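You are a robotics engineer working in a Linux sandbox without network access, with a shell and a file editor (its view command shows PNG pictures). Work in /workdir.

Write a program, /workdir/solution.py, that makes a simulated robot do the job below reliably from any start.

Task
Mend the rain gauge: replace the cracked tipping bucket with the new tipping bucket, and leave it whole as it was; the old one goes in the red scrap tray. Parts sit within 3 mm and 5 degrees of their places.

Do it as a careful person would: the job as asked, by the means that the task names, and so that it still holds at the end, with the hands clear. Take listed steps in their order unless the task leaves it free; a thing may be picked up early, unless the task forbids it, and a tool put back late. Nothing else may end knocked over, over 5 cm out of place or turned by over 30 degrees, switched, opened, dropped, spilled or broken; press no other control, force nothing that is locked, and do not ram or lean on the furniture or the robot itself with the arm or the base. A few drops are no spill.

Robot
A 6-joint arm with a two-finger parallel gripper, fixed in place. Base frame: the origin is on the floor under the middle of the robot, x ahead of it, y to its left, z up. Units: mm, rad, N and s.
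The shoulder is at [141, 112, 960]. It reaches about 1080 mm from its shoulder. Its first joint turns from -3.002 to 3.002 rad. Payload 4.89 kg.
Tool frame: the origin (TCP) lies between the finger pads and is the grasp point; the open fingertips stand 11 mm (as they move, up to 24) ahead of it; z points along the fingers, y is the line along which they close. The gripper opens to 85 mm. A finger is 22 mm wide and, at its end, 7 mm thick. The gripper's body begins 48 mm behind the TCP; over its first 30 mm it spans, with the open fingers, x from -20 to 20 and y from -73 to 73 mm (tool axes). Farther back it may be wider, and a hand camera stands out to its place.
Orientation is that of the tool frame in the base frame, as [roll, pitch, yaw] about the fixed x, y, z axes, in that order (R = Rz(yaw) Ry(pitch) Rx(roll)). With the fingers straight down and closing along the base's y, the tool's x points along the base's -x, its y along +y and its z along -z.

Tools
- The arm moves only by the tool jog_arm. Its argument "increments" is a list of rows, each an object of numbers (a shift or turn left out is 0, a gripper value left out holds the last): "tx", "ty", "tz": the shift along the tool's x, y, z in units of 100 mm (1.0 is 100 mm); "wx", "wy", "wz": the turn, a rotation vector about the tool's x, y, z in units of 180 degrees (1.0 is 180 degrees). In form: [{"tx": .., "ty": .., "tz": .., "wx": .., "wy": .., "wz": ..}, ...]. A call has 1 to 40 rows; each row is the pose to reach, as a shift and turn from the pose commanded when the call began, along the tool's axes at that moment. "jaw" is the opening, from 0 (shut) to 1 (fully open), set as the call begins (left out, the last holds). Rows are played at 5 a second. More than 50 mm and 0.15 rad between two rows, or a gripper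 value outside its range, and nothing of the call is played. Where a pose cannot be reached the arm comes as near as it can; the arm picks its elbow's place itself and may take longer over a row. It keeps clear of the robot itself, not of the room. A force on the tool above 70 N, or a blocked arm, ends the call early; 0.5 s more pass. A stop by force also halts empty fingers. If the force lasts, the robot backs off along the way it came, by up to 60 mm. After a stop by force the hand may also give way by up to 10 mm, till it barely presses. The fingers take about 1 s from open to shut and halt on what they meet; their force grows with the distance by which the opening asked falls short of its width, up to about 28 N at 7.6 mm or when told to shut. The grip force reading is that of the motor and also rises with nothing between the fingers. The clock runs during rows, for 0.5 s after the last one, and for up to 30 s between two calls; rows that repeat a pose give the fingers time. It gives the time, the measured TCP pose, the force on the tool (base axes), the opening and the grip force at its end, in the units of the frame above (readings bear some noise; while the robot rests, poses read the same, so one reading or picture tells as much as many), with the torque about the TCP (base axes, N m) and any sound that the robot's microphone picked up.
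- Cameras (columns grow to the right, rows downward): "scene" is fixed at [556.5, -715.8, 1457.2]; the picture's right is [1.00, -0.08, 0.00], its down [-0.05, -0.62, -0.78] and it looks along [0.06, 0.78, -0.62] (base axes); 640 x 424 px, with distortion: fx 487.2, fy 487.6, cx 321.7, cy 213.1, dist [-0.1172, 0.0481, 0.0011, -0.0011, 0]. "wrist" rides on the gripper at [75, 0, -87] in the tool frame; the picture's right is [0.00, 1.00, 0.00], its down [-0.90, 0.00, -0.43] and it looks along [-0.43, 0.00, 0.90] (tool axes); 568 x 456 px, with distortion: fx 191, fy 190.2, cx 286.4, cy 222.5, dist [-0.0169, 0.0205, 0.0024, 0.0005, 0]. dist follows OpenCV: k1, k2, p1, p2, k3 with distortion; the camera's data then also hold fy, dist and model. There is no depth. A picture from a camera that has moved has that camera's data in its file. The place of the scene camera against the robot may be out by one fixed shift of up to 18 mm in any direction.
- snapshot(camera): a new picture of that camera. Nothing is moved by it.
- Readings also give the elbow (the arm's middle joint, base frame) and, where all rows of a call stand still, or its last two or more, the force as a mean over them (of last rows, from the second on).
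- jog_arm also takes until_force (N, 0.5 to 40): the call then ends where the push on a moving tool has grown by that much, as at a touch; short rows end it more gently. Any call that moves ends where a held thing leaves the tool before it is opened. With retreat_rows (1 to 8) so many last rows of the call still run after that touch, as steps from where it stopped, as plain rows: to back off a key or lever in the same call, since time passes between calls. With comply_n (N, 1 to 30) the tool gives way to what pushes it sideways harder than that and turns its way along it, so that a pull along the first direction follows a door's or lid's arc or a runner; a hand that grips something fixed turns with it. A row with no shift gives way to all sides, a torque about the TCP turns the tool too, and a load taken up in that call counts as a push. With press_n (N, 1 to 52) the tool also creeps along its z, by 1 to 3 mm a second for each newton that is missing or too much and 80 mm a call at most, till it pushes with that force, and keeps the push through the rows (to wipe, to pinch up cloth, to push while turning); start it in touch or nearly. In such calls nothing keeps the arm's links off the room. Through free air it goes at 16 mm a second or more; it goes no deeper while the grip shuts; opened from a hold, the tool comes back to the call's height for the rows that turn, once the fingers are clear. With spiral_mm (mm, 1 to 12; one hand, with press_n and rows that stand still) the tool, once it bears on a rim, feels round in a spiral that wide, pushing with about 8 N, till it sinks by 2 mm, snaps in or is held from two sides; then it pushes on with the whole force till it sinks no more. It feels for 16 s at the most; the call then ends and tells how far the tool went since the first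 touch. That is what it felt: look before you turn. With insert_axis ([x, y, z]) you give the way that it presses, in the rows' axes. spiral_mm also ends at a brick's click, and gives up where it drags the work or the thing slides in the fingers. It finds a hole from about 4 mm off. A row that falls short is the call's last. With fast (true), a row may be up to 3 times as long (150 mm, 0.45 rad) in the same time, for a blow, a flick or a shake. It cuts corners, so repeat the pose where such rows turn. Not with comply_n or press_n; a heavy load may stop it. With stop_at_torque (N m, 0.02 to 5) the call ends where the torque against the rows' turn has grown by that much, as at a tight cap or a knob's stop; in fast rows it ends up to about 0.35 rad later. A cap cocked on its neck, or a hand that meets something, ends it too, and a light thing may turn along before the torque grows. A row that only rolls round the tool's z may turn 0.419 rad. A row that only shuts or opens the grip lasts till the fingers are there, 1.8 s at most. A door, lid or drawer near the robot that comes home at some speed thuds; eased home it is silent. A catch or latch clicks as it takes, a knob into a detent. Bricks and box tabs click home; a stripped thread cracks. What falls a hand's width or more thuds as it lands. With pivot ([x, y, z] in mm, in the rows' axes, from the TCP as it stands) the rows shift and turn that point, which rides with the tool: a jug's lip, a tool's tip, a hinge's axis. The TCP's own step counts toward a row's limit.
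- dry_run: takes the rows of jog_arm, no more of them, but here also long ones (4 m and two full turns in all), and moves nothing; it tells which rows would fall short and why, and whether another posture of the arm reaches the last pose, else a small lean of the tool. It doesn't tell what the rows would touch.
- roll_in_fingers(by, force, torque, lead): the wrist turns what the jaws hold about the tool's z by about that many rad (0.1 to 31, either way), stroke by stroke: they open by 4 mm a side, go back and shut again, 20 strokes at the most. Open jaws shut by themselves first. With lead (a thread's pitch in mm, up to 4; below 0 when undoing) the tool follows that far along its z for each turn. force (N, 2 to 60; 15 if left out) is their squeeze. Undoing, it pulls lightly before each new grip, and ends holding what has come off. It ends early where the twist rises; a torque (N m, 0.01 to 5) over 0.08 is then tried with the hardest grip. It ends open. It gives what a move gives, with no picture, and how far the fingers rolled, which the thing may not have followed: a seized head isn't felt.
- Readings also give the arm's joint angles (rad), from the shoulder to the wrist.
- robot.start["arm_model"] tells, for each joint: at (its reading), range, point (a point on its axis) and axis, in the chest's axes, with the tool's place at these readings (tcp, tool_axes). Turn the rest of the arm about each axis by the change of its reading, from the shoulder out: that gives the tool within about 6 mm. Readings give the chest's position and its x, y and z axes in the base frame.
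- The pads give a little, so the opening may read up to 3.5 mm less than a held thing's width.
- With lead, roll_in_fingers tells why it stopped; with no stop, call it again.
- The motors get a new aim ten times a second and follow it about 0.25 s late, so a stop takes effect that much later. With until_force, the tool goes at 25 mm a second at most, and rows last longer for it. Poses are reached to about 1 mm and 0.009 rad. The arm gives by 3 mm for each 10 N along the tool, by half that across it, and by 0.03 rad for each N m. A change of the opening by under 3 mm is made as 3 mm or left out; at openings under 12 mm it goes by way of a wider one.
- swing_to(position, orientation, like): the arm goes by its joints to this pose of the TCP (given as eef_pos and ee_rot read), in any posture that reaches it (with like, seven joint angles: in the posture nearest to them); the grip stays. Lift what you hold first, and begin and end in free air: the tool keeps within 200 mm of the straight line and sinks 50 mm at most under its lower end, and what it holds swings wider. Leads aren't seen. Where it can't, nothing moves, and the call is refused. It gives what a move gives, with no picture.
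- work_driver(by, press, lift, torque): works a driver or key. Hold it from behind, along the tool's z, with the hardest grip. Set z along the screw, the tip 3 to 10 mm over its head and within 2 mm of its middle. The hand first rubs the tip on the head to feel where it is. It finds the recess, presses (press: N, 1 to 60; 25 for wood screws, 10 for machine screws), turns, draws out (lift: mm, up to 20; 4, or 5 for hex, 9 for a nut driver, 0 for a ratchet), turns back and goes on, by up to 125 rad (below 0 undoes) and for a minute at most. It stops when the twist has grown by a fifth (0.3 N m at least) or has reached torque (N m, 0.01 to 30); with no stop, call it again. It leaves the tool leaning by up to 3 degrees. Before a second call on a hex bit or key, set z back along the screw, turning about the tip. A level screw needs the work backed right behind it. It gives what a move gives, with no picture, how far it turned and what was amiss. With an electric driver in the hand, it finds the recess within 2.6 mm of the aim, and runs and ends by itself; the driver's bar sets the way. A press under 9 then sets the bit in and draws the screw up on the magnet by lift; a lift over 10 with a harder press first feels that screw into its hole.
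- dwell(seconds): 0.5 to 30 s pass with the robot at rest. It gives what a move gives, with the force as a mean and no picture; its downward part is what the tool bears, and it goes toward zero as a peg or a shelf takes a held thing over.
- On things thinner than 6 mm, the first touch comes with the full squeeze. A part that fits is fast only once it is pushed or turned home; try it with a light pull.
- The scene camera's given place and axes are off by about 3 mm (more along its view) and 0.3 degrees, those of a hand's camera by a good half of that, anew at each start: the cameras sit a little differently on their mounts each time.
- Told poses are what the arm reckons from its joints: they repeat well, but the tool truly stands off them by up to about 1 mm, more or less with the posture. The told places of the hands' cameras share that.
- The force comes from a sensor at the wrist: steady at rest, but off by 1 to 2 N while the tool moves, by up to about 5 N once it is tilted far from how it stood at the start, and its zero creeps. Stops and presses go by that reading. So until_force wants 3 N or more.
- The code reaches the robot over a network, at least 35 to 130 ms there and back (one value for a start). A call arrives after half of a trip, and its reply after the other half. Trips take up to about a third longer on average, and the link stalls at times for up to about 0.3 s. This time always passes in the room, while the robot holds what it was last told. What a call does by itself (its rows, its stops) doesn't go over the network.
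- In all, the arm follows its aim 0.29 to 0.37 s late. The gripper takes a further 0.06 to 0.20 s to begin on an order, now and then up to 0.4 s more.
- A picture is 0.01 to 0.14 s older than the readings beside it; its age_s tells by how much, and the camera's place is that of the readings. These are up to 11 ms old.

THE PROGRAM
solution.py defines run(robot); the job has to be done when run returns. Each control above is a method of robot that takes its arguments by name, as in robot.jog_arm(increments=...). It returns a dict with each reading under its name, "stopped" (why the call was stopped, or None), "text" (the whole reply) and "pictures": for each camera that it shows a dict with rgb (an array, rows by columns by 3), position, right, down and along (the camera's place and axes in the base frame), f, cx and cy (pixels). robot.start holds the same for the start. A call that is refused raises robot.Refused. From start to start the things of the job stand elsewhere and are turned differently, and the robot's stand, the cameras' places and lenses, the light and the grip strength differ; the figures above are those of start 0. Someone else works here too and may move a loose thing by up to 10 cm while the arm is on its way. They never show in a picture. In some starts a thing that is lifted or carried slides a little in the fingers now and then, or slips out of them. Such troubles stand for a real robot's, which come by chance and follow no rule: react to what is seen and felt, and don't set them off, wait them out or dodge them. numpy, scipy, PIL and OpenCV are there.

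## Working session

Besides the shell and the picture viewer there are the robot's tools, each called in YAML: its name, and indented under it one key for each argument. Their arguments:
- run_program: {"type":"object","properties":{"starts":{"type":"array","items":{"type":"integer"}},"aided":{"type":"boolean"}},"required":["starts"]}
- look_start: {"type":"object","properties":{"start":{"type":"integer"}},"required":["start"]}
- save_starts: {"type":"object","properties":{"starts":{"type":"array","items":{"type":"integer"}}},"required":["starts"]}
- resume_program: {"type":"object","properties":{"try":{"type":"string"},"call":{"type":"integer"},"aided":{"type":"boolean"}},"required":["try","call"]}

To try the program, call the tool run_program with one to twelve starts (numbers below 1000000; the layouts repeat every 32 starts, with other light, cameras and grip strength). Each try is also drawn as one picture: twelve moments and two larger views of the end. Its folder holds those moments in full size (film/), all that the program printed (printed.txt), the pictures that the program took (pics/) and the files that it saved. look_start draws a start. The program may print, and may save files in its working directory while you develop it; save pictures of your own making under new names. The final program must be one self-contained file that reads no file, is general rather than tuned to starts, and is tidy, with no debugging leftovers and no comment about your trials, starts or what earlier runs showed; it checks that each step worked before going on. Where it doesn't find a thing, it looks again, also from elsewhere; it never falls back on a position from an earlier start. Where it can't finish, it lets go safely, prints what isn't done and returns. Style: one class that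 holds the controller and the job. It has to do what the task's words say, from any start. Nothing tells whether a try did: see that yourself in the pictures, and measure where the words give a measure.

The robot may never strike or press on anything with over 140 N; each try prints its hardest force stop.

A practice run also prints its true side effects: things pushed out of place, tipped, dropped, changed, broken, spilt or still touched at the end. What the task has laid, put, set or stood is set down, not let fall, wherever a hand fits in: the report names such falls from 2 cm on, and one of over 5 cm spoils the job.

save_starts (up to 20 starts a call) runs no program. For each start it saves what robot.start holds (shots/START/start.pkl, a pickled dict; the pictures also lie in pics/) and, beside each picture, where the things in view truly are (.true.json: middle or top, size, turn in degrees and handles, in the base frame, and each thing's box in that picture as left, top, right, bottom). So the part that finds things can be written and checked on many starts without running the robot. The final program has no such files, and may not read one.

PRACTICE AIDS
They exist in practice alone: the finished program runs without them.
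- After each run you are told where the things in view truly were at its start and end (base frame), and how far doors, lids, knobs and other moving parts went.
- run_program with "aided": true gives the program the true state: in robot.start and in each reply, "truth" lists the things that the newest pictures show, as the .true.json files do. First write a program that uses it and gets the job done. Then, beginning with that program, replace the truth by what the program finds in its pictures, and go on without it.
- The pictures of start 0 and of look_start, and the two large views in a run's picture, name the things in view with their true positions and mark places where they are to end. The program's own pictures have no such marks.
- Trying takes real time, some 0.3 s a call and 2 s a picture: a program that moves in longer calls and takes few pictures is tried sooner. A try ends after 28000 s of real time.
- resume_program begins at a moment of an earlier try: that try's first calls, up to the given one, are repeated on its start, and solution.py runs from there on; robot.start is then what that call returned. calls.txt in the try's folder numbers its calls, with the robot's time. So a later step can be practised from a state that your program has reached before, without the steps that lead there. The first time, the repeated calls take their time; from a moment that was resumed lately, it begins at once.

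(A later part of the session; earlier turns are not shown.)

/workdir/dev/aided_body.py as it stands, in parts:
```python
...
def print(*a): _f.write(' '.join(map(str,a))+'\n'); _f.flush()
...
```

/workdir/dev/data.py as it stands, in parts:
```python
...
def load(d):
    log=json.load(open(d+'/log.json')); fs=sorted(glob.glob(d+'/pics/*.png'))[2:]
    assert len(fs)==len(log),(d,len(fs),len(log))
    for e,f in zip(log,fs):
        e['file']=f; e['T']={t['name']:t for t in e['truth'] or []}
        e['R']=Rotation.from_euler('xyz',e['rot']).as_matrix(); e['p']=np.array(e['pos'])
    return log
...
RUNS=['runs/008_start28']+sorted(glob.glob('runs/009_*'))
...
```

View /tmp/m.png

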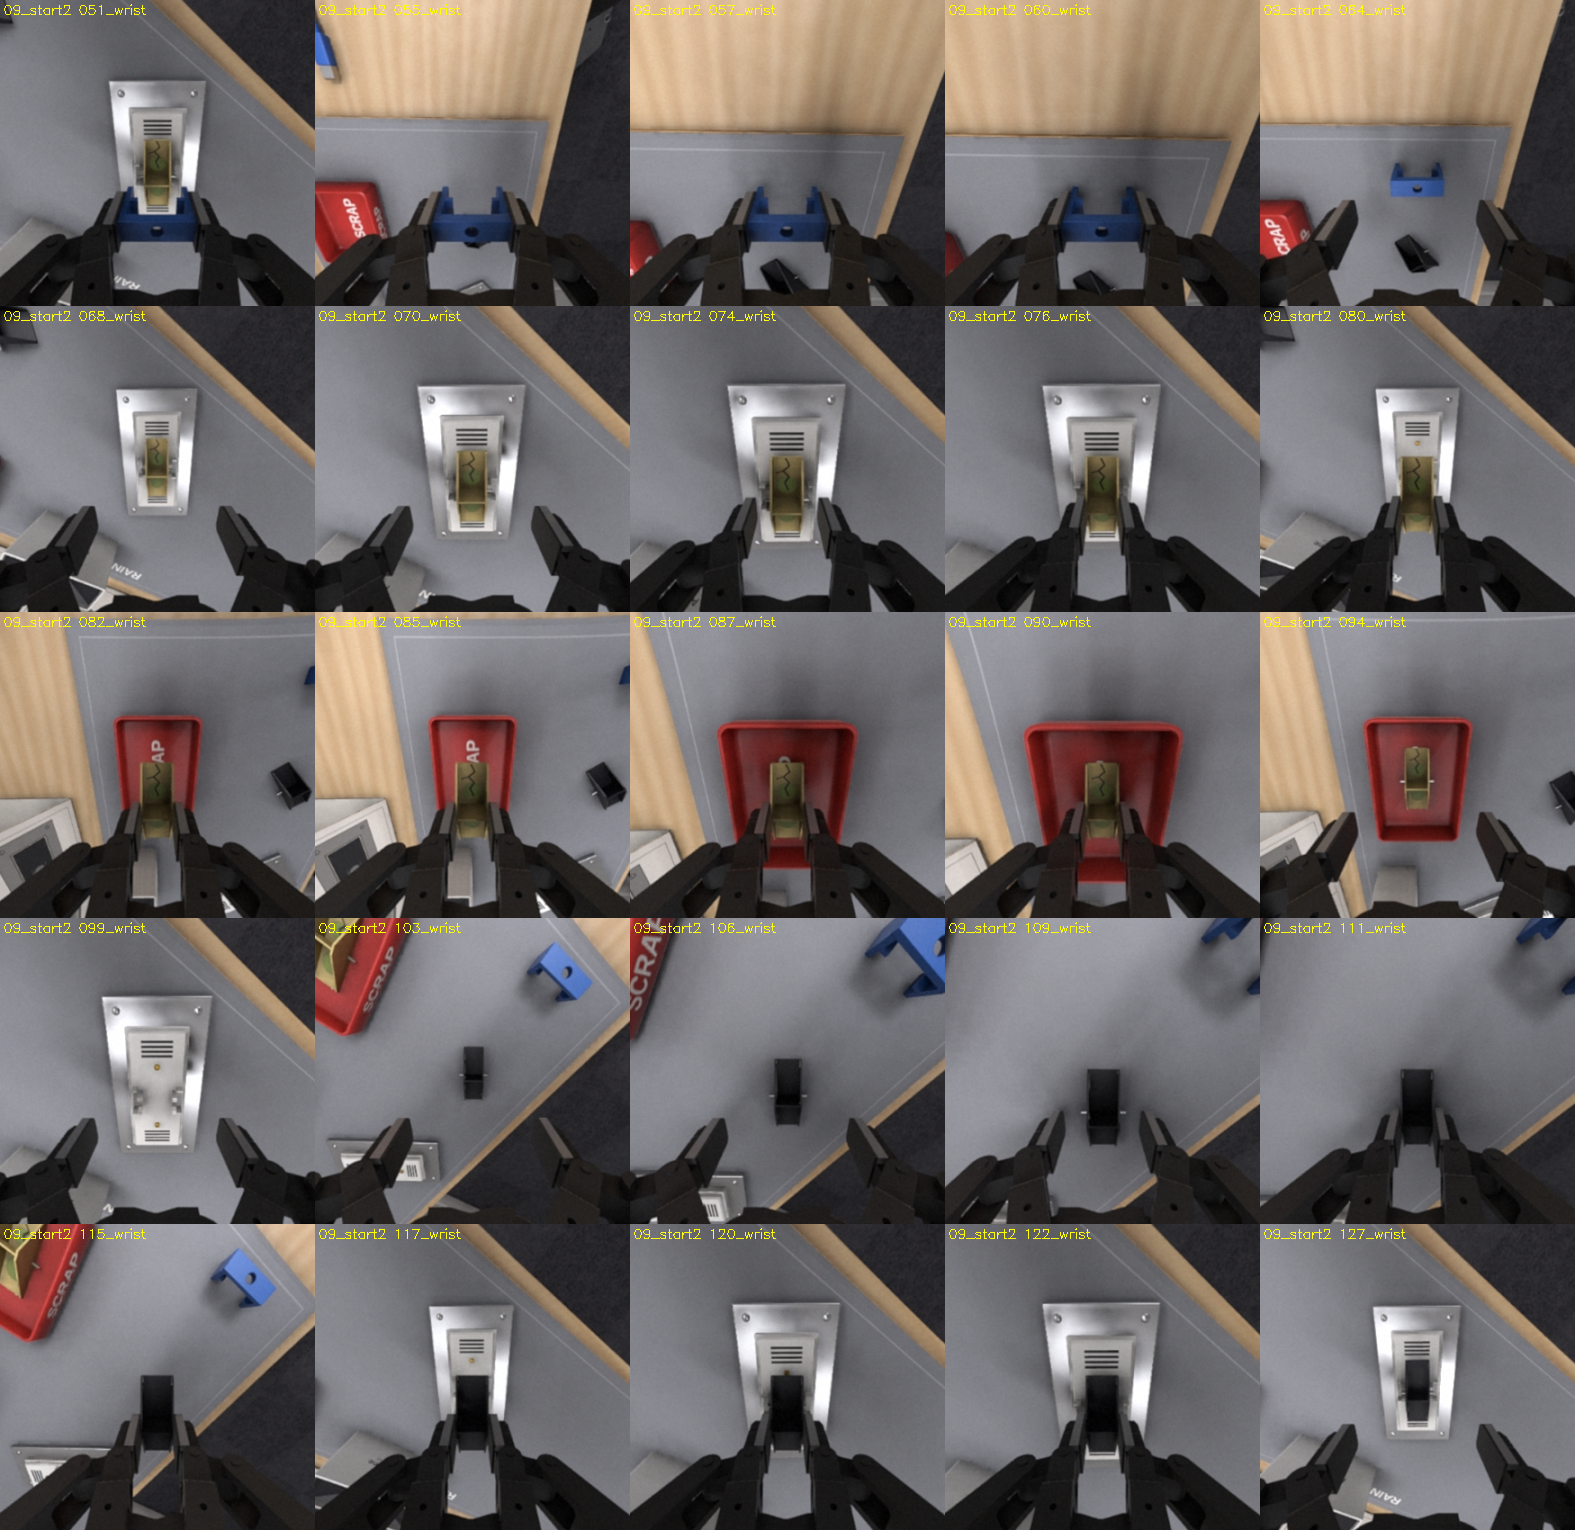

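```bash
cd /workdir; python3 - <<'E'
import sys; sys.path.insert(0,'dev')
from data import *
for r in RUNS:
    log=load(r); T={}
    for e in log:
        for n,t in e['T'].items(): T.setdefault(n,t)
    print(r,len(log),[(n[:8],T[n]['centre'][:2],T[n]['yaw'],round(np.hypot(T[n]['centre'][0]-60,T[n]['centre'][1]))) for n in('rain gauge base','red scrap tray','new tipping bucket','grey kit board') if n in T])
print(T.keys())
E
grep -n "cracked" -A1 runs/009_start3/trace.txt | cut -c1-250 | head -40; python3 -c "
import pickle;st=pickle.load(open('/workdir/shots/3/start.pkl','rb'));print(st.keys());print(st['arm_model']);print(st['text'][:1500])"
```

```text
runs/008_start28 59 [('rain gau', [397.0, 839.0], -70.0, 904), ('red scra', [487.0, 628.0], -20.0, 759), ('new tipp', [294.0, 678.0], 134.0, 717), ('grey kit', [397.0, 750.0], -90.0, 822)]
runs/009_start1 11 [('rain gau', [748.0, -488.0], 162.0, 843), ('red scra', [398.0, -542.0], -180.0, 639), ('new tipp', [608.0, -557.0], 72.0, 781), ('grey kit', [658.0, -451.0], -180.0, 749)]
runs/009_start12 59 [('rain gau', [627.0, -470.0], -179.0, 736), ('red scra', [514.0, -618.0], -22.0, 767), ('new tipp', [487.0, -456.0], -122.0, 625), ('grey kit', [675.0, -548.0], -180.0, 824)]
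runs/009_start17 59 [('rain gau', [319.0, 737.0], -64.0, 781), ('red scra', [321.0, 536.0], 141.0, 596), ('new tipp', [476.0, 696.0], 84.0, 811), ('grey kit', [395.0, 715.0], -91.0, 790)]
runs/009_start18 59 [('rain gau', [318.0, 799.0], -123.0, 840), ('red scra', [339.0, 616.0], 158.0, 676), ('new tipp', [486.0, 774.0], 116.0, 883), ('grey kit', [398.0, 825.0], -90.0, 892)]
runs/009_start2 59 [('rain gau', [341.0, 693.0], -145.0, 748), ('red scra', [498.0, 461.0], -90.0, 636), ('new tipp', [319.0, 487.0], -53.0, 552), ('grey kit', [407.0, 721.0], -90.0, 800)]
runs/009_start29 59 [('rain gau', [742.0, -581.0], -177.0, 896), ('red scra', [565.0, -638.0], 180.0, 814), ('new tipp', [679.0, -455.0], -26.0, 768), ('grey kit', [825.0, -548.0], 180.0, 941)]
runs/009_start3 12 [('rain gau', [318.0, 834.0], -87.0, 873), ('red scra', [473.0, 922.0], 174.0, 1010), ('new tipp', [343.0, 643.0], 14.0, 703), ('grey kit', [398.0, 875.0], -90.0, 938)]
runs/009_start4 21 [('rain gau', [688.0, -614.0], 178.0, 878), ('red scra', [389.0, -594.0], -180.0, 679), ('new tipp', [417.0, -500.0], 162.0, 614), ('grey kit', [649.0, -503.0], -180.0, 775)]
runs/009_start5 59 [('rain gau', [378.0, 669.0], -94.0, 741), ('red scra', [488.0, 465.0], -90.0, 632), ('new tipp', [377.0, 476.0], -94.0, 572), ('grey kit', [398.0, 725.0], -90.0, 800)]
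runs/009_start6 59 [('rain gau', [817.0, -400.0], 132.0, 856), ('red scra', [615.0, -538.0], 180.0, 773), ('new tipp', [673.0, -437.0], -109.0, 753), ('grey kit', [875.0, -448.0], 180.0, 930)]
dict_keys(['rain gauge base', 'new tipping bucket', 'funnel cover', 'scrap', 'red scrap tray', 'grey kit board', 'leaflet', 'blue plug', 'yellow plug', 'red plug', 'green plug', 'cracked tipping bucket', 'pivot clip'])
dict_keys(['stopped', 'text', 'time_s', 'eef_pos', 'ee_rot', 'contact_force', 'ft_torque', 'width', 'grasp_force', 'joint angles', 'elbow', 'chest position', 'chest axes', 'pictures', 'arm_model'])
{'at': [0.89099, -0.07226, 0.0, 1.86052, 1.78879, 1.56975, 0.89117], 'range': [[-2.96706, 2.96706], [-1.65806, 1.95477], [0.0, 0.0], [0.03491, 2.86234], [-1.15192, 4.76475], [-2.96706, 2.96706], [-3.05433, 3.05433]], 'point': [[60.0, 0.0, 0.0], [-47.3, 86.8, 0.0], [-47.3, 86.8, 0.0], [35.3, -19.5, 423.9], [275.9, 278.2, 339.4], [177.1, 358.0, 339.4], [239.9, 435.9, 239.4]], 'axis': [[0.0, 0.0, 1.0], [-0.7777, 0.6286, 0.0], [0.0, 0.0, 0.0], [-0.7777, 0.6286, 0.0], [0.7777, -0.6286, 0.0], [-0.6286, -0.7777, -0.0007], [-0.0004, 0.0012, -1.0]], 'slides': [False, False, False, False, False, False, False], 'tcp': [239.9, 436.1, 97.4], 'tool_axes': [[-1.0, 0.0002, 0.0004], [0.0002, 1.0, 0.0012], [-0.0004, 0.0012, -1.0]]}
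time_s: 0.0
eef_pos: [239.8, 436.1, 1057.5]
ee_rot: [3.14, 0.0, -3.141]
contact_force: [0.0, 0.0, 0.0]
ft_torque: [0.0, 0.0, 0.0]
width: 85.2
grasp_force: 0.0
joint angles: [0.892, -0.072, 0.0, 1.861, 1.789, 1.569, 0.892]
elbow: [35.1, -18.9, 1384.0]
chest position: [-0.2, 0.1, 959.9]
chest axes: [[1.0, 0.0, 0.0], [0.0, 1.0, 0.0], [0.0, 0.0, 1.0]]
```

```bash
cd /workdir; cat dev/e5.py; cut -c1-170 runs/011_start2/trace.txt | head -60
```

```text
import builtins
def run(robot):
    j=Job(robot); g=np.array([341.0,693.0]); H=-2.5305
    z=robot.start['width']
    name,hover,home,offs={24:('new tipping bucket',815,803.2,[(0,0),(1,0),(2,0),(3,0),(-1,0),(-2,0),(-3,0),(0,.5),(0,1),(0,1.5),(0,2),(0,-.5),(0,-1),(0,-1.5),(0,-2)]),
       46:('pivot clip',812,794.2,[(0,0),(.5,0),(1,0),(1.5,0),(2,0),(3,0),(-.5,0),(-1,0),(-1.5,0),(-2,0),(-3,0),(0,.5),(0,1),(0,1.5),(0,2),(0,-.5),(0,-1),(0,-1.5),(0,-2)]),
       54:('funnel cover',824,814,[(0,0),(1,0),(2,0),(3,0),(-1,0),(-2,0),(-3,0),(0,.7),(0,1.4),(0,2.1),(0,-.7),(0,-1.4),(0,-2.1)])}[round(z)]
    j.holding=name
    j.move([*g,hover],H,speed=40)
    for o in offs:
        p=g+rot2(H)@o
        j.move([*p,hover],H); a=rot2(H).T@(j.measured()[0][:2]-g)
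        r=j.move([*p,home],H,until_force=3,speed=8); q=j.measured()[0]
        j.snap('x'); t=j.truth[name]
        builtins.print(o,'hover',a.round(1),'end',(rot2(H).T@(q[:2]-g)).round(1),'dz',round(q[2]-home,1),'STOP' if r['stopped'] else '',(rot2(H).T@r['contact_force'][:2]).round(1),r['contact_force'][2],'inhand z',round(q[2]-t['centre'][2]),t['tilt'])
        j.up(hover)
 t=155.6 p=[341.6, 693.6, 811.7] e=[ 0.6  0.6 -0.3] r=[ 1. -4. -8.] F=[0.5, 0.0, 0.3] w=45.9 g=35.5  
 t=156.7 p=[341.6, 693.6, 811.8] e=[ 0.6  0.6 -0.2] r=[ 1. -4. -8.] F=[0.0, -0.3, 0.2] w=45.9 g=35.6  
 t=160.1 p=[340.9, 693.3, 797.6] e=[-0.1  0.3  3.4] r=[ 1. -4. -6.] F=[-0.2, -0.4, -0.5] w=45.9 g=35.6 STOP 
  inhand x [ 0.1 -0.3 11.6] tilt 0 yaw -0.0 seen
 t=161.2 p=[341.1, 693.6, 811.6] e=[ 0.1  0.6 -0.4] r=[ 1. -4. -8.] F=[0.3, 0.5, -0.6] w=45.9 g=35.6  
 t=162.3 p=[341.1, 693.5, 811.5] e=[ 0.5  0.8 -0.5] r=[ 1. -4. -8.] F=[0.4, 0.3, -0.5] w=45.9 g=35.7  
 t=166.1 p=[340.8, 693.0, 793.9] e=[ 0.2  0.3 -0.3] r=[-1. -5. -8.] F=[0.3, -0.5, -0.2] w=45.9 g=35.1  
  inhand x [-0.1 -0.1 10.9] tilt 0 yaw -0.0 seen
 t=167.3 p=[340.6, 693.3, 812.3] e=[0.  0.6 0.3] r=[ 1. -4. -8.] F=[0.5, -0.1, -0.7] w=45.9 g=35.5  
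 t=168.3 p=[340.6, 693.3, 812.2] e=[0.4 0.9 0.2] r=[ 1. -4. -8.] F=[0.7, -0.1, -0.2] w=45.9 g=35.5  
 t=172.2 p=[340.6, 693.1, 794.0] e=[ 0.4  0.7 -0.2] r=[ 1. -4. -8.] F=[0.5, -0.1, 0.5] w=45.9 g=34.8  
  inhand x [-0.2 -0.3 11. ] tilt 0 yaw -0.0 seen
 t=173.3 p=[340.7, 693.2, 812.1] e=[0.5 0.8 0.1] r=[-1.  1. -5.] F=[0.6, 0.1, -0.6] w=45.9 g=35.1  
 t=174.3 p=[339.8, 692.4, 812.0] e=[0.  0.3 0. ] r=[-1.  1. -7.] F=[0.5, 0.0, -0.4] w=45.9 g=35.5  
 t=178.2 p=[340.6, 692.9, 794.3] e=[0.8 0.8 0.1] r=[-2.  1. -7.] F=[1.5, -0.4, -0.1] w=45.9 g=35.5  
  inhand x [ 0.4  0.4 11.3] tilt 0 yaw -0.0 seen
 t=179.3 p=[340.1, 692.9, 811.7] e=[ 0.3  0.8 -0.3] r=[-1.  1. -7.] F=[0.5, 0.6, -0.2] w=45.9 g=35.5  
 t=180.4 p=[340.1, 692.8, 811.5] e=[ 0.7  0.9 -0.5] r=[-1.  1. -7.] F=[0.5, 0.3, 0.0] w=45.9 g=35.2  
 t=184.1 p=[340.2, 692.6, 795.7] e=[0.8 0.7 1.5] r=[-1.  2. -6.] F=[1.4, 0.4, -0.2] w=45.9 g=35.8 STOP 
  inhand x [-0.1  0.4 10.7] tilt 0 yaw -0.0 seen
 t=185.2 p=[340.0, 692.7, 811.9] e=[ 0.6  0.8 -0.1] r=[-1.  2. -8.] F=[0.9, -0.4, -0.5] w=45.9 g=35.3  
 t=186.3 p=[339.3, 692.3, 812.1] e=[0.8 1.  0.1] r=[-1.  2. -8.] F=[0.7, 0.1, -0.8] w=45.9 g=35.4  
 t=189.6 p=[339.9, 692.6, 798.0] e=[1.4 1.3 3.8] r=[-1.  2. -6.] F=[0.9, 0.6, 0.2] w=45.9 g=36.1 STOP 
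  inhand x [-0.3  0.3 11. ] tilt 0 yaw -0.0 seen
 t=190.7 p=[339.3, 692.6, 812.7] e=[0.8 1.3 0.7] r=[-2.  1. -7.] F=[0.1, 0.3, -0.4] w=45.9 g=35.2  
 t=191.8 p=[341.9, 694.0, 812.4] e=[0.5 0.7 0.4] r=[-2.  1. -7.] F=[0.4, 0.1, -1.0] w=45.9 g=35.5  
 t=194.7 p=[341.7, 694.3, 799.8] e=[0.3 1.  5.6] r=[-1.  1. -5.] F=[0.0, 0.0, 0.0] w=45.9 g=35.2 STOP 
  inhand x [-0.1 -0.4 10.8] tilt 0 yaw -0.0 seen
 t=195.8 p=[342.0, 694.1, 811.8] e=[ 0.6  0.8 -0.2] r=[-2.  1. -7.] F=[0.7, 0.4, -0.9] w=45.9 g=35.5  
 t=196.9 p=[342.9, 694.8, 812.0] e=[1.1 1.2 0. ] r=[-2.  1. -7.] F=[0.5, -0.2, -0.8] w=45.9 g=35.5  
 t=199.8 p=[342.3, 694.7, 800.6] e=[0.5 1.1 6.4] r=[-2.  1. -5.] F=[0.1, 0.2, 0.1] w=45.9 g=35.2 STOP 
  inhand x [ 0.1  0.4 10.6] tilt 0 yaw -0.0 seen
 t=200.9 p=[342.2, 694.7, 812.4] e=[0.4 1.1 0.4] r=[-2.  1. -6.] F=[0.7, -0.1, -0.2] w=45.9 g=35.2  
 t=202.0 p=[343.2, 695.5, 812.4] e=[1.  1.6 0.4] r=[-2.  1. -6.] F=[1.0, -0.2, -0.9] w=45.9 g=35.3  
 t=204.7 p=[343.2, 695.2, 802.0] e=[1.  1.3 7.8] r=[-1.  2. -6.] F=[0.4, 0.4, 0.7] w=45.9 g=35.3 STOP 
  inhand x [ 0.3 -0.1 11. ] tilt 0 yaw -0.0 seen
 t=205.9 p=[342.8, 695.2, 811.2] e=[ 0.6  1.3 -0.8] r=[-1.  1. -7.] F=[0.3, 0.7, -0.7] w=45.9 g=35.7  
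 t=206.9 p=[342.8, 695.1, 811.1] e=[ 0.2  1.  -0.9] r=[-1.  1. -7.] F=[0.2, 0.3, -0.7] w=45.9 g=35.8  
 t=209.7 p=[342.6, 695.0, 801.2] e=[-0.   0.9  7. ] r=[-1.  2. -6.] F=[0.1, -0.2, 0.0] w=45.9 g=35.1 STOP 
  inhand x [ 0.5  0.3 11.2] tilt 0 yaw -0.0 seen
 t=210.8 p=[343.4, 695.8, 812.1] e=[0.8 1.7 0.1] r=[-1.  1. -7.] F=[1.0, 0.0, -0.4] w=45.9 g=35.1  
 t=211.8 p=[343.4, 695.8, 812.0] e=[-0.1  1.1  0. ] r=[-1.  1. -7.] F=[0.9, 0.0, -0.6] w=45.9 g=35.8  
 t=214.7 p=[344.3, 696.4, 802.0] e=[0.8 1.7 7.8] r=[-1.  2. -6.] F=[-0.1, 0.6, 0.1] w=45.9 g=35.8 STOP 
  inhand x [ 0.5 -0.2 11. ] tilt 0 yaw -0.0 seen
 t=215.8 p=[344.3, 696.1, 811.5] e=[ 0.8  1.4 -0.5] r=[-1.  2. -7.] F=[0.4, 0.3, -0.6] w=45.9 g=35.1  
 t=216.8 p=[342.0, 693.7, 811.5] e=[ 0.7  1.1 -0.5] r=[-1.  2. -7.] F=[0.9, 0.7, -0.8] w=45.9 g=35.5  
 t=220.1 p=[341.3, 693.2, 797.9] e=[0.  0.6 3.7] r=[-1.  0. -5.] F=[0.0, 0.2, -0.1] w=45.9 g=35.6 STOP 
  inhand x [ 0.3  0.  10.9] tilt 0 yaw -0.0 seen
 t=221.2 p=[342.3, 693.8, 812.1] e=[1.  1.2 0.1] r=[-1.  2. -7.] F=[0.3, 0.2, -0.2] w=45.9 g=35.3  
 t=222.3 p=[342.2, 693.7, 812.0] e=[0.6 1.5 0. ] r=[-1.  2. -7.] F=[0.2, 0.2, -0.5] w=45.9 g=35.4  
 t=224.8 p=[342.6, 692.9, 804.5] e=[ 1.   0.7 10.3] r=[-1.  2. -7.] F=[0.5, 0.1, 0.4] w=45.9 g=35.0 STOP 
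  inhand x [ 0.4  0.4 11.5] tilt 0 yaw -0.0 seen
 t=225.9 p=[342.6, 693.1, 811.7] e=[ 1.   0.9 -0.3] r=[-1.  2. -7.] F=[0.3, 0.0, -0.3] w=45.9 g=35.0  
 t=226.9 p=[342.6, 693.0, 811.7] e=[ 0.7  1.2 -0.3] r=[-1.  2. -7.] F=[0.5, -0.1, -0.4] w=45.9 g=35.2  
 t=229.3 p=[342.6, 692.8, 804.3] e=[ 0.7  1.  10.1] r=[-1.  2. -7.] F=[0.3, 0.7, 0.8] w=45.9 g=35.2 STOP 
  inhand x [ 0.4  0.5 11.3] tilt 0 yaw -0.0 seen
 t=230.5 p=[342.6, 692.7, 811.8] e=[ 0.7  0.9 -0.2] r=[-1.  2. -7.] F=[0.2, 0.4, -0.5] w=45.9 g=35.6  
 t=231.5 p=[342.6, 692.7, 811.8] e=[ 0.5  1.3 -0.2] r=[-1.  2. -7.] F=[0.4, 0.5, -0.8] w=45.9 g=35.6  
 t=233.7 p=[342.8, 692.2, 806.5] e=[ 0.7  0.8 12.3] r=[-1.  2. -7.] F=[0.8, 0.5, 0.5] w=45.9 g=35.1 STOP 
  inhand x [-0.1 -0.3 11.5] tilt 0 yaw -0.0 seen
```

```bash
cd /workdir; cp solution.py dev/old_solution.py; cat > solution.py <<'E'
import numpy as np
from scipy.spatial.transform import Rotation
def run(robot):
    o=robot.start; p0=np.array(o['eef_pos']); R0=Rotation.from_euler('xyz',o['ee_rot']).as_matrix(); c=np.zeros(3)
    f=open('trace.txt','w')
    def step(d,n=1):
        nonlocal c
        o=robot.jog_arm(increments=[dict(tx=d[0]/100,ty=d[1]/100,tz=d[2]/100)]*n); c=c+d
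        m=R0.T@(np.array(o['eef_pos'])-p0); r=Rotation.from_matrix(R0.T@Rotation.from_euler('xyz',o['ee_rot']).as_matrix()).as_rotvec()
        print(np.round(c,1),np.round(m-c,2),np.round(r*1000),o['joint angles'],file=f,flush=True)
    for k in range(4): step(np.zeros(3))
    for ax in range(3):
        for s in [.3]*6+[-.3]*6+[1,1,-1,-1]: step(np.eye(3)[ax]*s)
        print(file=f)
    for k in range(5): step(np.array([0,0,5.]),2)
    for k in range(5): step(np.array([0,0,-5.]),2)
E
```

```text
(no output)
```

resume_program:
  try: "009_start2"
  call: 120

```text
start 2: the program ran to its end; ended at 208 s after 62 calls; force stops 0; side effects: rg bridge is still touched; picture: runs/013_start2/film.png
truly, at the start (base frame, mm): rain gauge base middle [341.0, 693.0, 757.0], turned -145.0 degrees; new tipping bucket middle [319.0, 487.0, 749.0], turned -53.0 degrees; funnel cover middle [341.0, 693.0, 794.0], turned -145.0 degrees; scrap top [498.0, 461.0, 742.0], turned -90.0 degrees
truly, at the end (base frame, mm): rain gauge base middle [341.0, 693.0, 757.0], turned -145.0 degrees; new tipping bucket middle [341.0, 693.0, 779.0], turned -145.0 degrees; pivot clip middle [342.0, 694.0, 851.0], turned -145.0 degrees; funnel cover middle [526.0, 661.0, 778.0], turned -89.0 degrees; cracked tipping bucket middle [498.0, 462.0, 753.0], turned -90.0 degrees; scrap top [498.0, 461.0, 742.0], turned -90.0 degrees; grey kit board middle [407.0, 721.0, 734.0], turned -90.0 degrees; red scrap tray middle [498.0, 461.0, 753.0], turned -90.0 degrees; leaflet middle [716.0, 721.0, 863.0], turned -89.0 degrees
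```

```bash
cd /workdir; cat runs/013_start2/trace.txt
```

```text
[0. 0. 0.] [ 0.11 -0.16  0.  ] [0. 0. 0.] [1.004, 0.731, 0.0, 1.293, 2.021, 1.571, 0.391]
[0. 0. 0.] [ 0.11 -0.16  0.  ] [0. 0. 0.] [1.004, 0.731, 0.0, 1.293, 2.021, 1.571, 0.391]
[0. 0. 0.] [ 0.11 -0.16  0.  ] [0. 0. 0.] [1.004, 0.731, 0.0, 1.293, 2.021, 1.571, 0.391]
[0. 0. 0.] [ 0.11 -0.16  0.  ] [0. 0. 0.] [1.004, 0.731, 0.0, 1.293, 2.021, 1.571, 0.391]
[0.3 0.  0. ] [-0.19 -0.16  0.  ] [0. 0. 0.] [1.004, 0.731, 0.0, 1.293, 2.021, 1.571, 0.391]
[0.6 0.  0. ] [-0.49 -0.16  0.  ] [0. 0. 0.] [1.004, 0.731, 0.0, 1.293, 2.021, 1.571, 0.391]
[0.9 0.  0. ] [-0.79 -0.16  0.  ] [0. 0. 0.] [1.004, 0.731, 0.0, 1.293, 2.021, 1.571, 0.391]
[1.2 0.  0. ] [-1.09 -0.16  0.  ] [0. 0. 0.] [1.004, 0.731, 0.0, 1.293, 2.021, 1.571, 0.391]
[1.5 0.  0. ] [-0.45  0.25 -0.2 ] [0. 0. 0.] [1.005, 0.73, 0.0, 1.295, 2.023, 1.571, 0.391]
[1.8 0.  0. ] [-0.83  0.19 -0.2 ] [0. 0. 0.] [1.005, 0.73, 0.0, 1.295, 2.023, 1.571, 0.391]
[1.5 0.  0. ] [-0.53  0.19 -0.2 ] [0. 0. 0.] [1.005, 0.73, 0.0, 1.295, 2.023, 1.571, 0.391]
[1.2 0.  0. ] [-0.23  0.19 -0.2 ] [0. 0. 0.] [1.005, 0.73, 0.0, 1.295, 2.023, 1.571, 0.391]
[0.9 0.  0. ] [-0.7  -0.11 -0.1 ] [0. 0. 0.] [1.004, 0.731, 0.0, 1.293, 2.021, 1.571, 0.391]
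[0.6 0.  0. ] [-0.32 -0.05 -0.1 ] [0. 0. 0.] [1.004, 0.731, 0.0, 1.293, 2.021, 1.571, 0.391]
[0.3 0.  0. ] [-0.02 -0.05 -0.1 ] [0. 0. 0.] [1.004, 0.731, 0.0, 1.293, 2.021, 1.571, 0.391]
[-0.  0.  0.] [-0.88 -0.13  0.1 ] [0. 0. 0.] [1.004, 0.733, 0.0, 1.29, 2.019, 1.571, 0.391]
[1. 0. 0.] [-0.84  0.11  0.  ] [0. 0. 0.] [1.004, 0.731, 0.0, 1.293, 2.021, 1.571, 0.391]
[2. 0. 0.] [-0.84  0.08  0.1 ] [0. 0. 0.] [1.005, 0.73, 0.0, 1.295, 2.023, 1.571, 0.391]
[1. 0. 0.] [-0.75 -0.19  0.  ] [0. 0. 0.] [1.004, 0.731, 0.0, 1.292, 2.021, 1.571, 0.391]
[0. 0. 0.] [-0.86  0.01  0.1 ] [ 1. -0. -0.] [1.004, 0.733, 0.0, 1.29, 2.019, 1.571, 0.391]

[0.  0.3 0. ] [-1.   -0.27  0.1 ] [0. 0. 0.] [1.004, 0.733, 0.0, 1.29, 2.019, 1.571, 0.391]
[0.  0.6 0. ] [-1.03  0.51 -0.  ] [ 1. -0. -0.] [1.005, 0.735, 0.0, 1.286, 2.018, 1.571, 0.391]
[0.  0.9 0. ] [-1.03  0.21 -0.  ] [0. 0. 0.] [1.005, 0.735, 0.0, 1.286, 2.018, 1.571, 0.391]
[0.  1.2 0. ] [-1.03 -0.09 -0.  ] [0. 0. 0.] [1.005, 0.735, 0.0, 1.286, 2.018, 1.571, 0.391]
[0.  1.5 0. ] [-1.03 -0.39 -0.  ] [0. 0. 0.] [1.005, 0.735, 0.0, 1.286, 2.018, 1.571, 0.391]
[0.  1.8 0. ] [-1.19  0.42  0.1 ] [0. 0. 0.] [1.007, 0.737, 0.0, 1.285, 2.018, 1.571, 0.393]
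[0.  1.5 0. ] [-1.27  0.66 -0.  ] [0. 0. 0.] [1.007, 0.737, 0.0, 1.285, 2.018, 1.571, 0.393]
[0.  1.2 0. ] [-0.99 -0.31 -0.  ] [0. 0. 0.] [1.005, 0.735, 0.0, 1.286, 2.018, 1.571, 0.391]
[0.  0.9 0. ] [-0.91  0.05 -0.  ] [0. 0. 0.] [1.005, 0.735, 0.0, 1.286, 2.018, 1.571, 0.391]
[0.  0.6 0. ] [-0.91  0.35 -0.  ] [0. 0. 0.] [1.005, 0.735, 0.0, 1.286, 2.018, 1.571, 0.391]
[0.  0.3 0. ] [-0.91  0.65 -0.  ] [0. 0. 0.] [1.005, 0.735, 0.0, 1.286, 2.018, 1.571, 0.391]
[ 0. -0.  0.] [-0.98  0.17 -0.  ] [0. 0. 0.] [1.004, 0.733, 0.0, 1.29, 2.019, 1.571, 0.391]
[0. 1. 0.] [-1.    0.25  0.3 ] [ 1. -0. -0.] [1.005, 0.735, 0.0, 1.286, 2.018, 1.571, 0.391]
[0. 2. 0.] [-0.94  0.03  0.2 ] [ 1. -0. -0.] [1.007, 0.737, 0.0, 1.285, 2.018, 1.571, 0.393]
[0. 1. 0.] [-1.03  0.11  0.1 ] [0. 0. 0.] [1.005, 0.735, 0.0, 1.286, 2.019, 1.571, 0.393]
[0. 0. 0.] [-0.94 -0.05  0.2 ] [0. 0. 0.] [1.004, 0.733, 0.0, 1.29, 2.019, 1.571, 0.391]

[0.  0.  0.3] [-0.86  0.01 -0.1 ] [0. 0. 0.] [1.004, 0.733, 0.0, 1.29, 2.019, 1.571, 0.391]
[0.  0.  0.6] [-0.86  0.01 -0.4 ] [0. 0. 0.] [1.004, 0.733, 0.0, 1.29, 2.019, 1.571, 0.391]
[0.  0.  0.9] [-1.04  0.25  0.2 ] [0. 0. 0.] [1.004, 0.735, 0.0, 1.29, 2.021, 1.571, 0.391]
[0.  0.  1.2] [-1.04  0.25 -0.1 ] [0. 0. 0.] [1.004, 0.735, 0.0, 1.29, 2.021, 1.571, 0.391]
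[0.  0.  1.5] [-1.04  0.25 -0.4 ] [0. 0. 0.] [1.004, 0.735, 0.0, 1.29, 2.021, 1.571, 0.391]
[0.  0.  1.8] [-0.78  0.06  0.4 ] [0. 0. 0.] [1.004, 0.737, 0.0, 1.292, 2.023, 1.571, 0.391]
[0.  0.  1.5] [-0.78  0.06  0.7 ] [0. 0. 0.] [1.004, 0.737, 0.0, 1.292, 2.023, 1.571, 0.391]
[0.  0.  1.2] [-0.84  0.15  0.3 ] [0. 0. 0.] [1.004, 0.735, 0.0, 1.29, 2.021, 1.571, 0.391]
[0.  0.  0.9] [-0.84  0.15  0.6 ] [0. 0. 0.] [1.004, 0.735, 0.0, 1.29, 2.021, 1.571, 0.391]
[0.  0.  0.6] [-0.84  0.15  0.9 ] [0. 0. 0.] [1.004, 0.735, 0.0, 1.29, 2.021, 1.571, 0.391]
[0.  0.  0.3] [-0.88 -0.13 -0.2 ] [0. 0. 0.] [1.004, 0.735, 0.0, 1.288, 2.019, 1.571, 0.391]
[ 0.  0. -0.] [-0.88 -0.13  0.1 ] [0. 0. 0.] [1.004, 0.735, 0.0, 1.288, 2.019, 1.571, 0.391]
[0. 0. 1.] [-1.06  0.11  0.3 ] [0. 0. 0.] [1.004, 0.735, 0.0, 1.29, 2.021, 1.571, 0.391]
[0. 0. 2.] [-1.12  0.2   0.3 ] [0. 0. 0.] [1.004, 0.737, 0.0, 1.29, 2.023, 1.571, 0.391]
[0. 0. 1.] [-1.09  0.33  0.2 ] [0. 0. 0.] [1.004, 0.735, 0.0, 1.29, 2.021, 1.571, 0.391]
[0. 0. 0.] [-1.12  0.19  0.2 ] [0. 0. 0.] [1.004, 0.735, 0.0, 1.288, 2.019, 1.571, 0.391]

[0. 0. 5.] [-0.24  0.33 -0.2 ] [0. 0. 0.] [1.005, 0.737, 0.0, 1.295, 2.03, 1.571, 0.391]
[ 0.  0. 10.] [-0.12  0.31  0.1 ] [ 1. -0. -0.] [1.005, 0.744, 0.0, 1.3, 2.039, 1.571, 0.391]
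[ 0.  0. 15.] [-0.14  0.31  0.2 ] [0. 0. 0.] [1.005, 0.749, 0.0, 1.304, 2.049, 1.571, 0.391]
[ 0.  0. 20.] [-0.29  0.34  0.4 ] [0. 0. 0.] [1.005, 0.756, 0.0, 1.307, 2.059, 1.571, 0.391]
[ 0.  0. 25.] [-0.2   0.53  0.7 ] [0. 0. 0.] [1.005, 0.761, 0.0, 1.311, 2.07, 1.571, 0.391]
[ 0.  0. 20.] [-0.18  0.53  0.2 ] [0. 0. 0.] [1.005, 0.756, 0.0, 1.307, 2.059, 1.571, 0.391]
[ 0.  0. 15.] [-0.19  0.39  0.2 ] [0. 0. 0.] [1.005, 0.749, 0.0, 1.304, 2.049, 1.571, 0.391]
[ 0.  0. 10.] [-0.1   0.45  0.2 ] [0. 0. 0.] [1.005, 0.744, 0.0, 1.3, 2.04, 1.571, 0.391]
[0. 0. 5.] [-1.11  0.34  0.2 ] [0. 0. 0.] [1.004, 0.74, 0.0, 1.292, 2.028, 1.571, 0.391]
[0. 0. 0.] [-1.07  0.47  0.1 ] [0. 0. 0.] [1.004, 0.735, 0.0, 1.288, 2.019, 1.571, 0.391]
```

```bash
cd /workdir; cat > solution.py <<'E'
import numpy as np
from scipy.spatial.transform import Rotation
def run(robot):
    o=robot.start; p0=np.array(o['eef_pos']); R0=Rotation.from_euler('xyz',o['ee_rot']).as_matrix(); c=np.zeros(3); C=np.eye(3)
    f=open('trace.txt','w')
    def step(d,w=(0,0,0),n=1,**kw):
        nonlocal c,C
        d=np.array(d,float); w=np.array(w,float)
        o=robot.jog_arm(increments=[dict(tx=d[0]/100,ty=d[1]/100,tz=d[2]/100,wx=w[0]/np.pi,wy=w[1]/np.pi,wz=w[2]/np.pi)]*n,**kw); c=c+C@d; C=C@Rotation.from_rotvec(w).as_matrix()
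        m=R0.T@(np.array(o['eef_pos'])-p0); r=Rotation.from_matrix(R0.T@Rotation.from_euler('xyz',o['ee_rot']).as_matrix()).as_rotvec()
        print(np.round(c,1),np.round(m,2),np.round(m-c,2),np.round(Rotation.from_matrix(C).as_rotvec()*1000),np.round(r*1000),kw,file=f,flush=True)
    for k in range(5): step([0,6.3,0]); step([0,-6,0])
    print(file=f)
    for k in range(5): step([6.3,0,0]); step([-6,0,0])
    print(file=f)
    for k in range(8): step([0,0,0],[.002,0,0])
    for k in range(8): step([0,0,0],[-.002,0,0])
    print(file=f)
    for k in range(4): step([0,0,0],[0,0,.052]); step([0,0,0],[0,0,-.05])
    print(file=f)
    for k in range(5): step([0,.3,0],until_force=5)
    for k in range(5): step([0,.3,0],comply_n=10)
    print(file=f)
    for k in range(3):
        step([0,0,0],[0,0,.087]); step([3,0,0]); step([0,0,0],[0,0,-.087]); step([-3,0,0])
E
```

```text
(no output)
```

resume_program:
  try: "009_start2"
  call: 120

```text
start 2: the program ran to its end; ended at 210 s after 66 calls; force stops 0; side effects: rg bridge is still touched; picture: runs/014_start2/film.png
truly, at the start (base frame, mm): rain gauge base middle [341.0, 693.0, 757.0], turned -145.0 degrees; new tipping bucket middle [319.0, 487.0, 749.0], turned -53.0 degrees; funnel cover middle [341.0, 693.0, 794.0], turned -145.0 degrees; scrap top [498.0, 461.0, 742.0], turned -90.0 degrees
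truly, at the end (base frame, mm): rain gauge base middle [341.0, 693.0, 757.0], turned -145.0 degrees; new tipping bucket middle [341.0, 693.0, 779.0], turned -145.0 degrees; pivot clip middle [338.0, 697.0, 851.0], turned -146.0 degrees; funnel cover middle [526.0, 661.0, 778.0], turned -89.0 degrees; cracked tipping bucket middle [498.0, 462.0, 753.0], turned -90.0 degrees; scrap top [498.0, 461.0, 742.0], turned -90.0 degrees; grey kit board middle [407.0, 721.0, 734.0], turned -90.0 degrees; red scrap tray middle [498.0, 461.0, 753.0], turned -90.0 degrees; leaflet middle [716.0, 721.0, 863.0], turned -89.0 degrees
```

```bash
cd /workdir; cat runs/014_start2/trace.txt
```

```text
[0.  6.3 0. ] [-0.15  6.13  0.1 ] [-0.15 -0.17  0.1 ] [0. 0. 0.] [ 1. -0. -2.] {}
[0.  0.3 0. ] [-1.07  0.47 -0.1 ] [-1.07  0.17 -0.1 ] [0. 0. 0.] [-1.  1.  0.] {}
[0.  6.6 0. ] [-0.5   6.98 -0.1 ] [-0.5   0.38 -0.1 ] [0. 0. 0.] [ 1.  1. -0.] {}
[0.  0.6 0. ] [-1.07  0.47  0.1 ] [-1.07 -0.13  0.1 ] [0. 0. 0.] [-1.  1.  0.] {}
[0.  6.9 0. ] [-0.48  7.12 -0.1 ] [-0.48  0.22 -0.1 ] [0. 0. 0.] [ 1.  1. -0.] {}
[0.  0.9 0. ] [-0.34  1.35 -0.1 ] [-0.34  0.45 -0.1 ] [0. 0. 0.] [-1.  1.  0.] {}
[0.  7.2 0. ] [-0.84  7.11  0.19] [-0.84 -0.09  0.19] [0. 0. 0.] [ 1. -0. -2.] {}
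[0.  1.2 0. ] [-0.31  1.49 -0.1 ] [-0.31  0.29 -0.1 ] [0. 0. 0.] [ 0.  1. -0.] {}
[0.  7.5 0. ] [-0.91  7.55 -0.21] [-0.91  0.05 -0.21] [0. 0. 0.] [ 1.  1. -0.] {}
[0.  1.5 0. ] [-0.52  1.96 -0.3 ] [-0.52  0.46 -0.3 ] [0. 0. 0.] [ 0.  1. -0.] {}

[6.3 1.5 0. ] [6.01 1.54 0.12] [-0.29  0.04  0.12] [0. 0. 0.] [ 0.  1. -0.] {}
[0.3 1.5 0. ] [-0.44  1.15 -0.1 ] [-0.74 -0.35 -0.1 ] [0. 0. 0.] [ 0.  1. -0.] {}
[6.6 1.5 0. ] [6.15 1.51 0.32] [-0.45  0.01  0.32] [0. 0. 0.] [ 1.  1. -2.] {}
[0.6 1.5 0. ] [-0.08  1.16  0.1 ] [-0.68 -0.34  0.1 ] [0. 0. 0.] [ 0.  1. -0.] {}
[6.9 1.5 0. ] [6.62 1.72 0.22] [-0.28  0.22  0.22] [0. 0. 0.] [ 1. -0. -2.] {}
[0.9 1.5 0. ] [0.24 1.39 0.3 ] [-0.66 -0.11  0.3 ] [0. 0. 0.] [ 0. -0. -0.] {}
[7.2 1.5 0. ] [6.44 1.96 0.32] [-0.76  0.46  0.32] [0. 0. 0.] [ 1.  1. -2.] {}
[1.2 1.5 0. ] [0.88 1.35 0.1 ] [-0.32 -0.15  0.1 ] [0. 0. 0.] [-1. -0. -0.] {}
[7.5 1.5 0. ] [6.72 1.91 0.52] [-0.78  0.41  0.52] [0. 0. 0.] [ 1. -0. -0.] {}
[1.5 1.5 0. ] [0.91 1.49 0.3 ] [-0.59 -0.01  0.3 ] [0. 0. 0.] [-1. -0. -0.] {}

[1.5 1.5 0. ] [0.85 1.57 0.3 ] [-0.65  0.07  0.3 ] [2. 0. 0.] [-1. -0. -0.] {}
[1.5 1.5 0. ] [0.85 1.57 0.3 ] [-0.65  0.07  0.3 ] [4. 0. 0.] [-1. -0. -0.] {}
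[1.5 1.5 0. ] [0.85 1.57 0.3 ] [-0.65  0.07  0.3 ] [6. 0. 0.] [-1. -0. -0.] {}
[1.5 1.5 0. ] [0.85 1.57 0.3 ] [-0.65  0.07  0.3 ] [8. 0. 0.] [-1. -0. -0.] {}
[1.5 1.5 0. ] [1.07 1.61 0.4 ] [-0.43  0.11  0.4 ] [10.  0.  0.] [10.  1.  9.] {}
[1.5 1.5 0. ] [0.93 1.63 0.4 ] [-0.57  0.13  0.4 ] [12.  0.  0.] [8. 1. 9.] {}
[1.5 1.5 0. ] [0.93 1.63 0.3 ] [-0.57  0.13  0.3 ] [14.  0.  0.] [8. 1. 9.] {}
[1.5 1.5 0. ] [0.93 1.63 0.4 ] [-0.57  0.13  0.4 ] [16.  0.  0.] [8. 1. 9.] {}
[1.5 1.5 0. ] [0.93 1.63 0.3 ] [-0.57  0.13  0.3 ] [14.  0.  0.] [8. 1. 9.] {}
[1.5 1.5 0. ] [0.93 1.63 0.3 ] [-0.57  0.13  0.3 ] [12.  0.  0.] [8. 1. 9.] {}
[1.5 1.5 0. ] [0.93 1.63 0.4 ] [-0.57  0.13  0.4 ] [10.  0.  0.] [8. 1. 9.] {}
[1.5 1.5 0. ] [0.93 1.63 0.3 ] [-0.57  0.13  0.3 ] [8. 0. 0.] [8. 1. 9.] {}
[1.5 1.5 0. ] [0.87 1.71 0.3 ] [-0.63  0.21  0.3 ] [6. 0. 0.] [-1. -0.  7.] {}
[1.5 1.5 0. ] [0.93 1.63 0.3 ] [-0.57  0.13  0.3 ] [4. 0. 0.] [-1. -0.  9.] {}
[1.5 1.5 0. ] [0.93 1.63 0.4 ] [-0.57  0.13  0.4 ] [2. 0. 0.] [-1. -0.  9.] {}
[1.5 1.5 0. ] [0.93 1.63 0.4 ] [-0.57  0.13  0.4 ] [0. 0. 0.] [-1. -0.  9.] {}

[1.5 1.5 0. ] [0.93 1.63 0.4 ] [-0.57  0.13  0.4 ] [ 0. -0. 52.] [-0.  1. 53.] {}
[1.5 1.5 0. ] [0.93 1.63 0.4 ] [-0.57  0.13  0.4 ] [ 0. -0.  2.] [0. 0. 5.] {}
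[1.5 1.5 0. ] [0.93 1.63 0.4 ] [-0.57  0.13  0.4 ] [ 0. -0. 54.] [-0.  1. 58.] {}
[1.5 1.5 0. ] [0.87 1.71 0.4 ] [-0.63  0.21  0.4 ] [ 0. -0.  4.] [-0.  0. 10.] {}
[1.5 1.5 0. ] [0.87 1.71 0.5 ] [-0.63  0.21  0.5 ] [ 0. -0. 56.] [-0.  0. 60.] {}
[1.5 1.5 0. ] [0.95 1.77 0.5 ] [-0.55  0.27  0.5 ] [ 0. -0.  6.] [ 0.  0. 14.] {}
[1.5 1.5 0. ] [0.87 1.71 0.5 ] [-0.63  0.21  0.5 ] [ 0. -0. 58.] [-1.  1. 63.] {}
[1.5 1.5 0. ] [0.87 1.71 0.5 ] [-0.63  0.21  0.5 ] [ 0. -0.  8.] [-1. -0. 15.] {}

[1.5 1.8 0. ] [0.87 1.71 0.5 ] [-0.63 -0.09  0.5 ] [ 0. -0.  8.] [-1. -0. 15.] {'until_force': 5}
[1.5 2.1 0. ] [0.87 1.71 0.5 ] [-0.62 -0.39  0.5 ] [ 0. -0.  8.] [-1. -0. 15.] {'until_force': 5}
[1.5 2.4 0. ] [1.01 2.91 0.2 ] [-0.48  0.51  0.2 ] [ 0. -0.  8.] [-1. -0. 15.] {'until_force': 5}
[1.5 2.7 0. ] [1.01 2.91 0.1 ] [-0.48  0.21  0.1 ] [ 0. -0.  8.] [-1. -0. 15.] {'until_force': 5}
[1.5 3.  0. ] [1.01 2.91 0.2 ] [-0.48 -0.09  0.2 ] [ 0. -0.  8.] [-1. -0. 15.] {'until_force': 5}
[1.5 3.3 0. ] [1.01 2.91 0.1 ] [-0.48 -0.39  0.1 ] [ 0. -0.  8.] [-1. -0. 15.] {'comply_n': 10}
[1.5 3.6 0. ] [0.82 3.88 0.5 ] [-0.66  0.28  0.5 ] [ 0. -0.  8.] [-1. -0. 15.] {'comply_n': 10}
[1.5 3.9 0. ] [0.82 3.88 0.5 ] [-0.66 -0.02  0.5 ] [ 0. -0.  8.] [-1. -0. 15.] {'comply_n': 10}
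[1.5 4.2 0. ] [0.82 3.88 0.5 ] [-0.66 -0.32  0.5 ] [ 0. -0.  8.] [-1. -0. 15.] {'comply_n': 10}
[1.5 4.5 0. ] [0.71 4.9  0.6 ] [-0.77  0.4   0.6 ] [ 0. -0.  8.] [-1. -0. 15.] {'comply_n': 10}

[1.5 4.5 0. ] [0.71 4.9  0.6 ] [-0.77  0.4   0.6 ] [ 0. -0. 95.] [-1.  1. 96.] {}
[4.5 4.8 0. ] [3.9  5.06 0.51] [-0.57  0.28  0.51] [ 0. -0. 95.] [-1.  1. 96.] {}
[4.5 4.8 0. ] [3.9  5.06 0.51] [-0.57  0.28  0.51] [ 0. -0.  8.] [ 0.  1. 12.] {}
[1.5 4.8 0. ] [1.1  4.69 0.7 ] [-0.36 -0.07  0.7 ] [ 0. -0.  8.] [-0.  0. 10.] {}
[1.5 4.8 0. ] [1.1  4.69 0.5 ] [-0.36 -0.07  0.5 ] [ 0. -0. 95.] [-1. -0. 97.] {}
[4.4 5.  0. ] [3.86 5.28 0.11] [-0.58  0.24  0.11] [ 0. -0. 95.] [-1. -0. 97.] {}
[4.4 5.  0. ] [3.86 5.28 0.21] [-0.58  0.24  0.21] [ 0. -0.  8.] [-1.  1. 14.] {}
[1.4 5.  0. ] [0.85 4.88 0.4 ] [-0.6  -0.14  0.4 ] [ 0. -0.  8.] [-1.  1. 14.] {}
[1.4 5.  0. ] [0.93 4.93 0.3 ] [-0.52 -0.09  0.3 ] [ 0. -0. 95.] [-0.  0. 97.] {}
[4.4 5.3 0. ] [3.86 5.28 0.21] [-0.57 -0.02  0.21] [ 0. -0. 95.] [-1. -1. 99.] {}
[4.4 5.3 0. ] [3.95 5.34 0.21] [-0.49  0.04  0.21] [ 0. -0.  8.] [-1. -0. 13.] {}
[1.4 5.3 0. ] [0.9  5.15 0.3 ] [-0.54 -0.13  0.3 ] [ 0. -0.  8.] [-1. -0. 13.] {}
```

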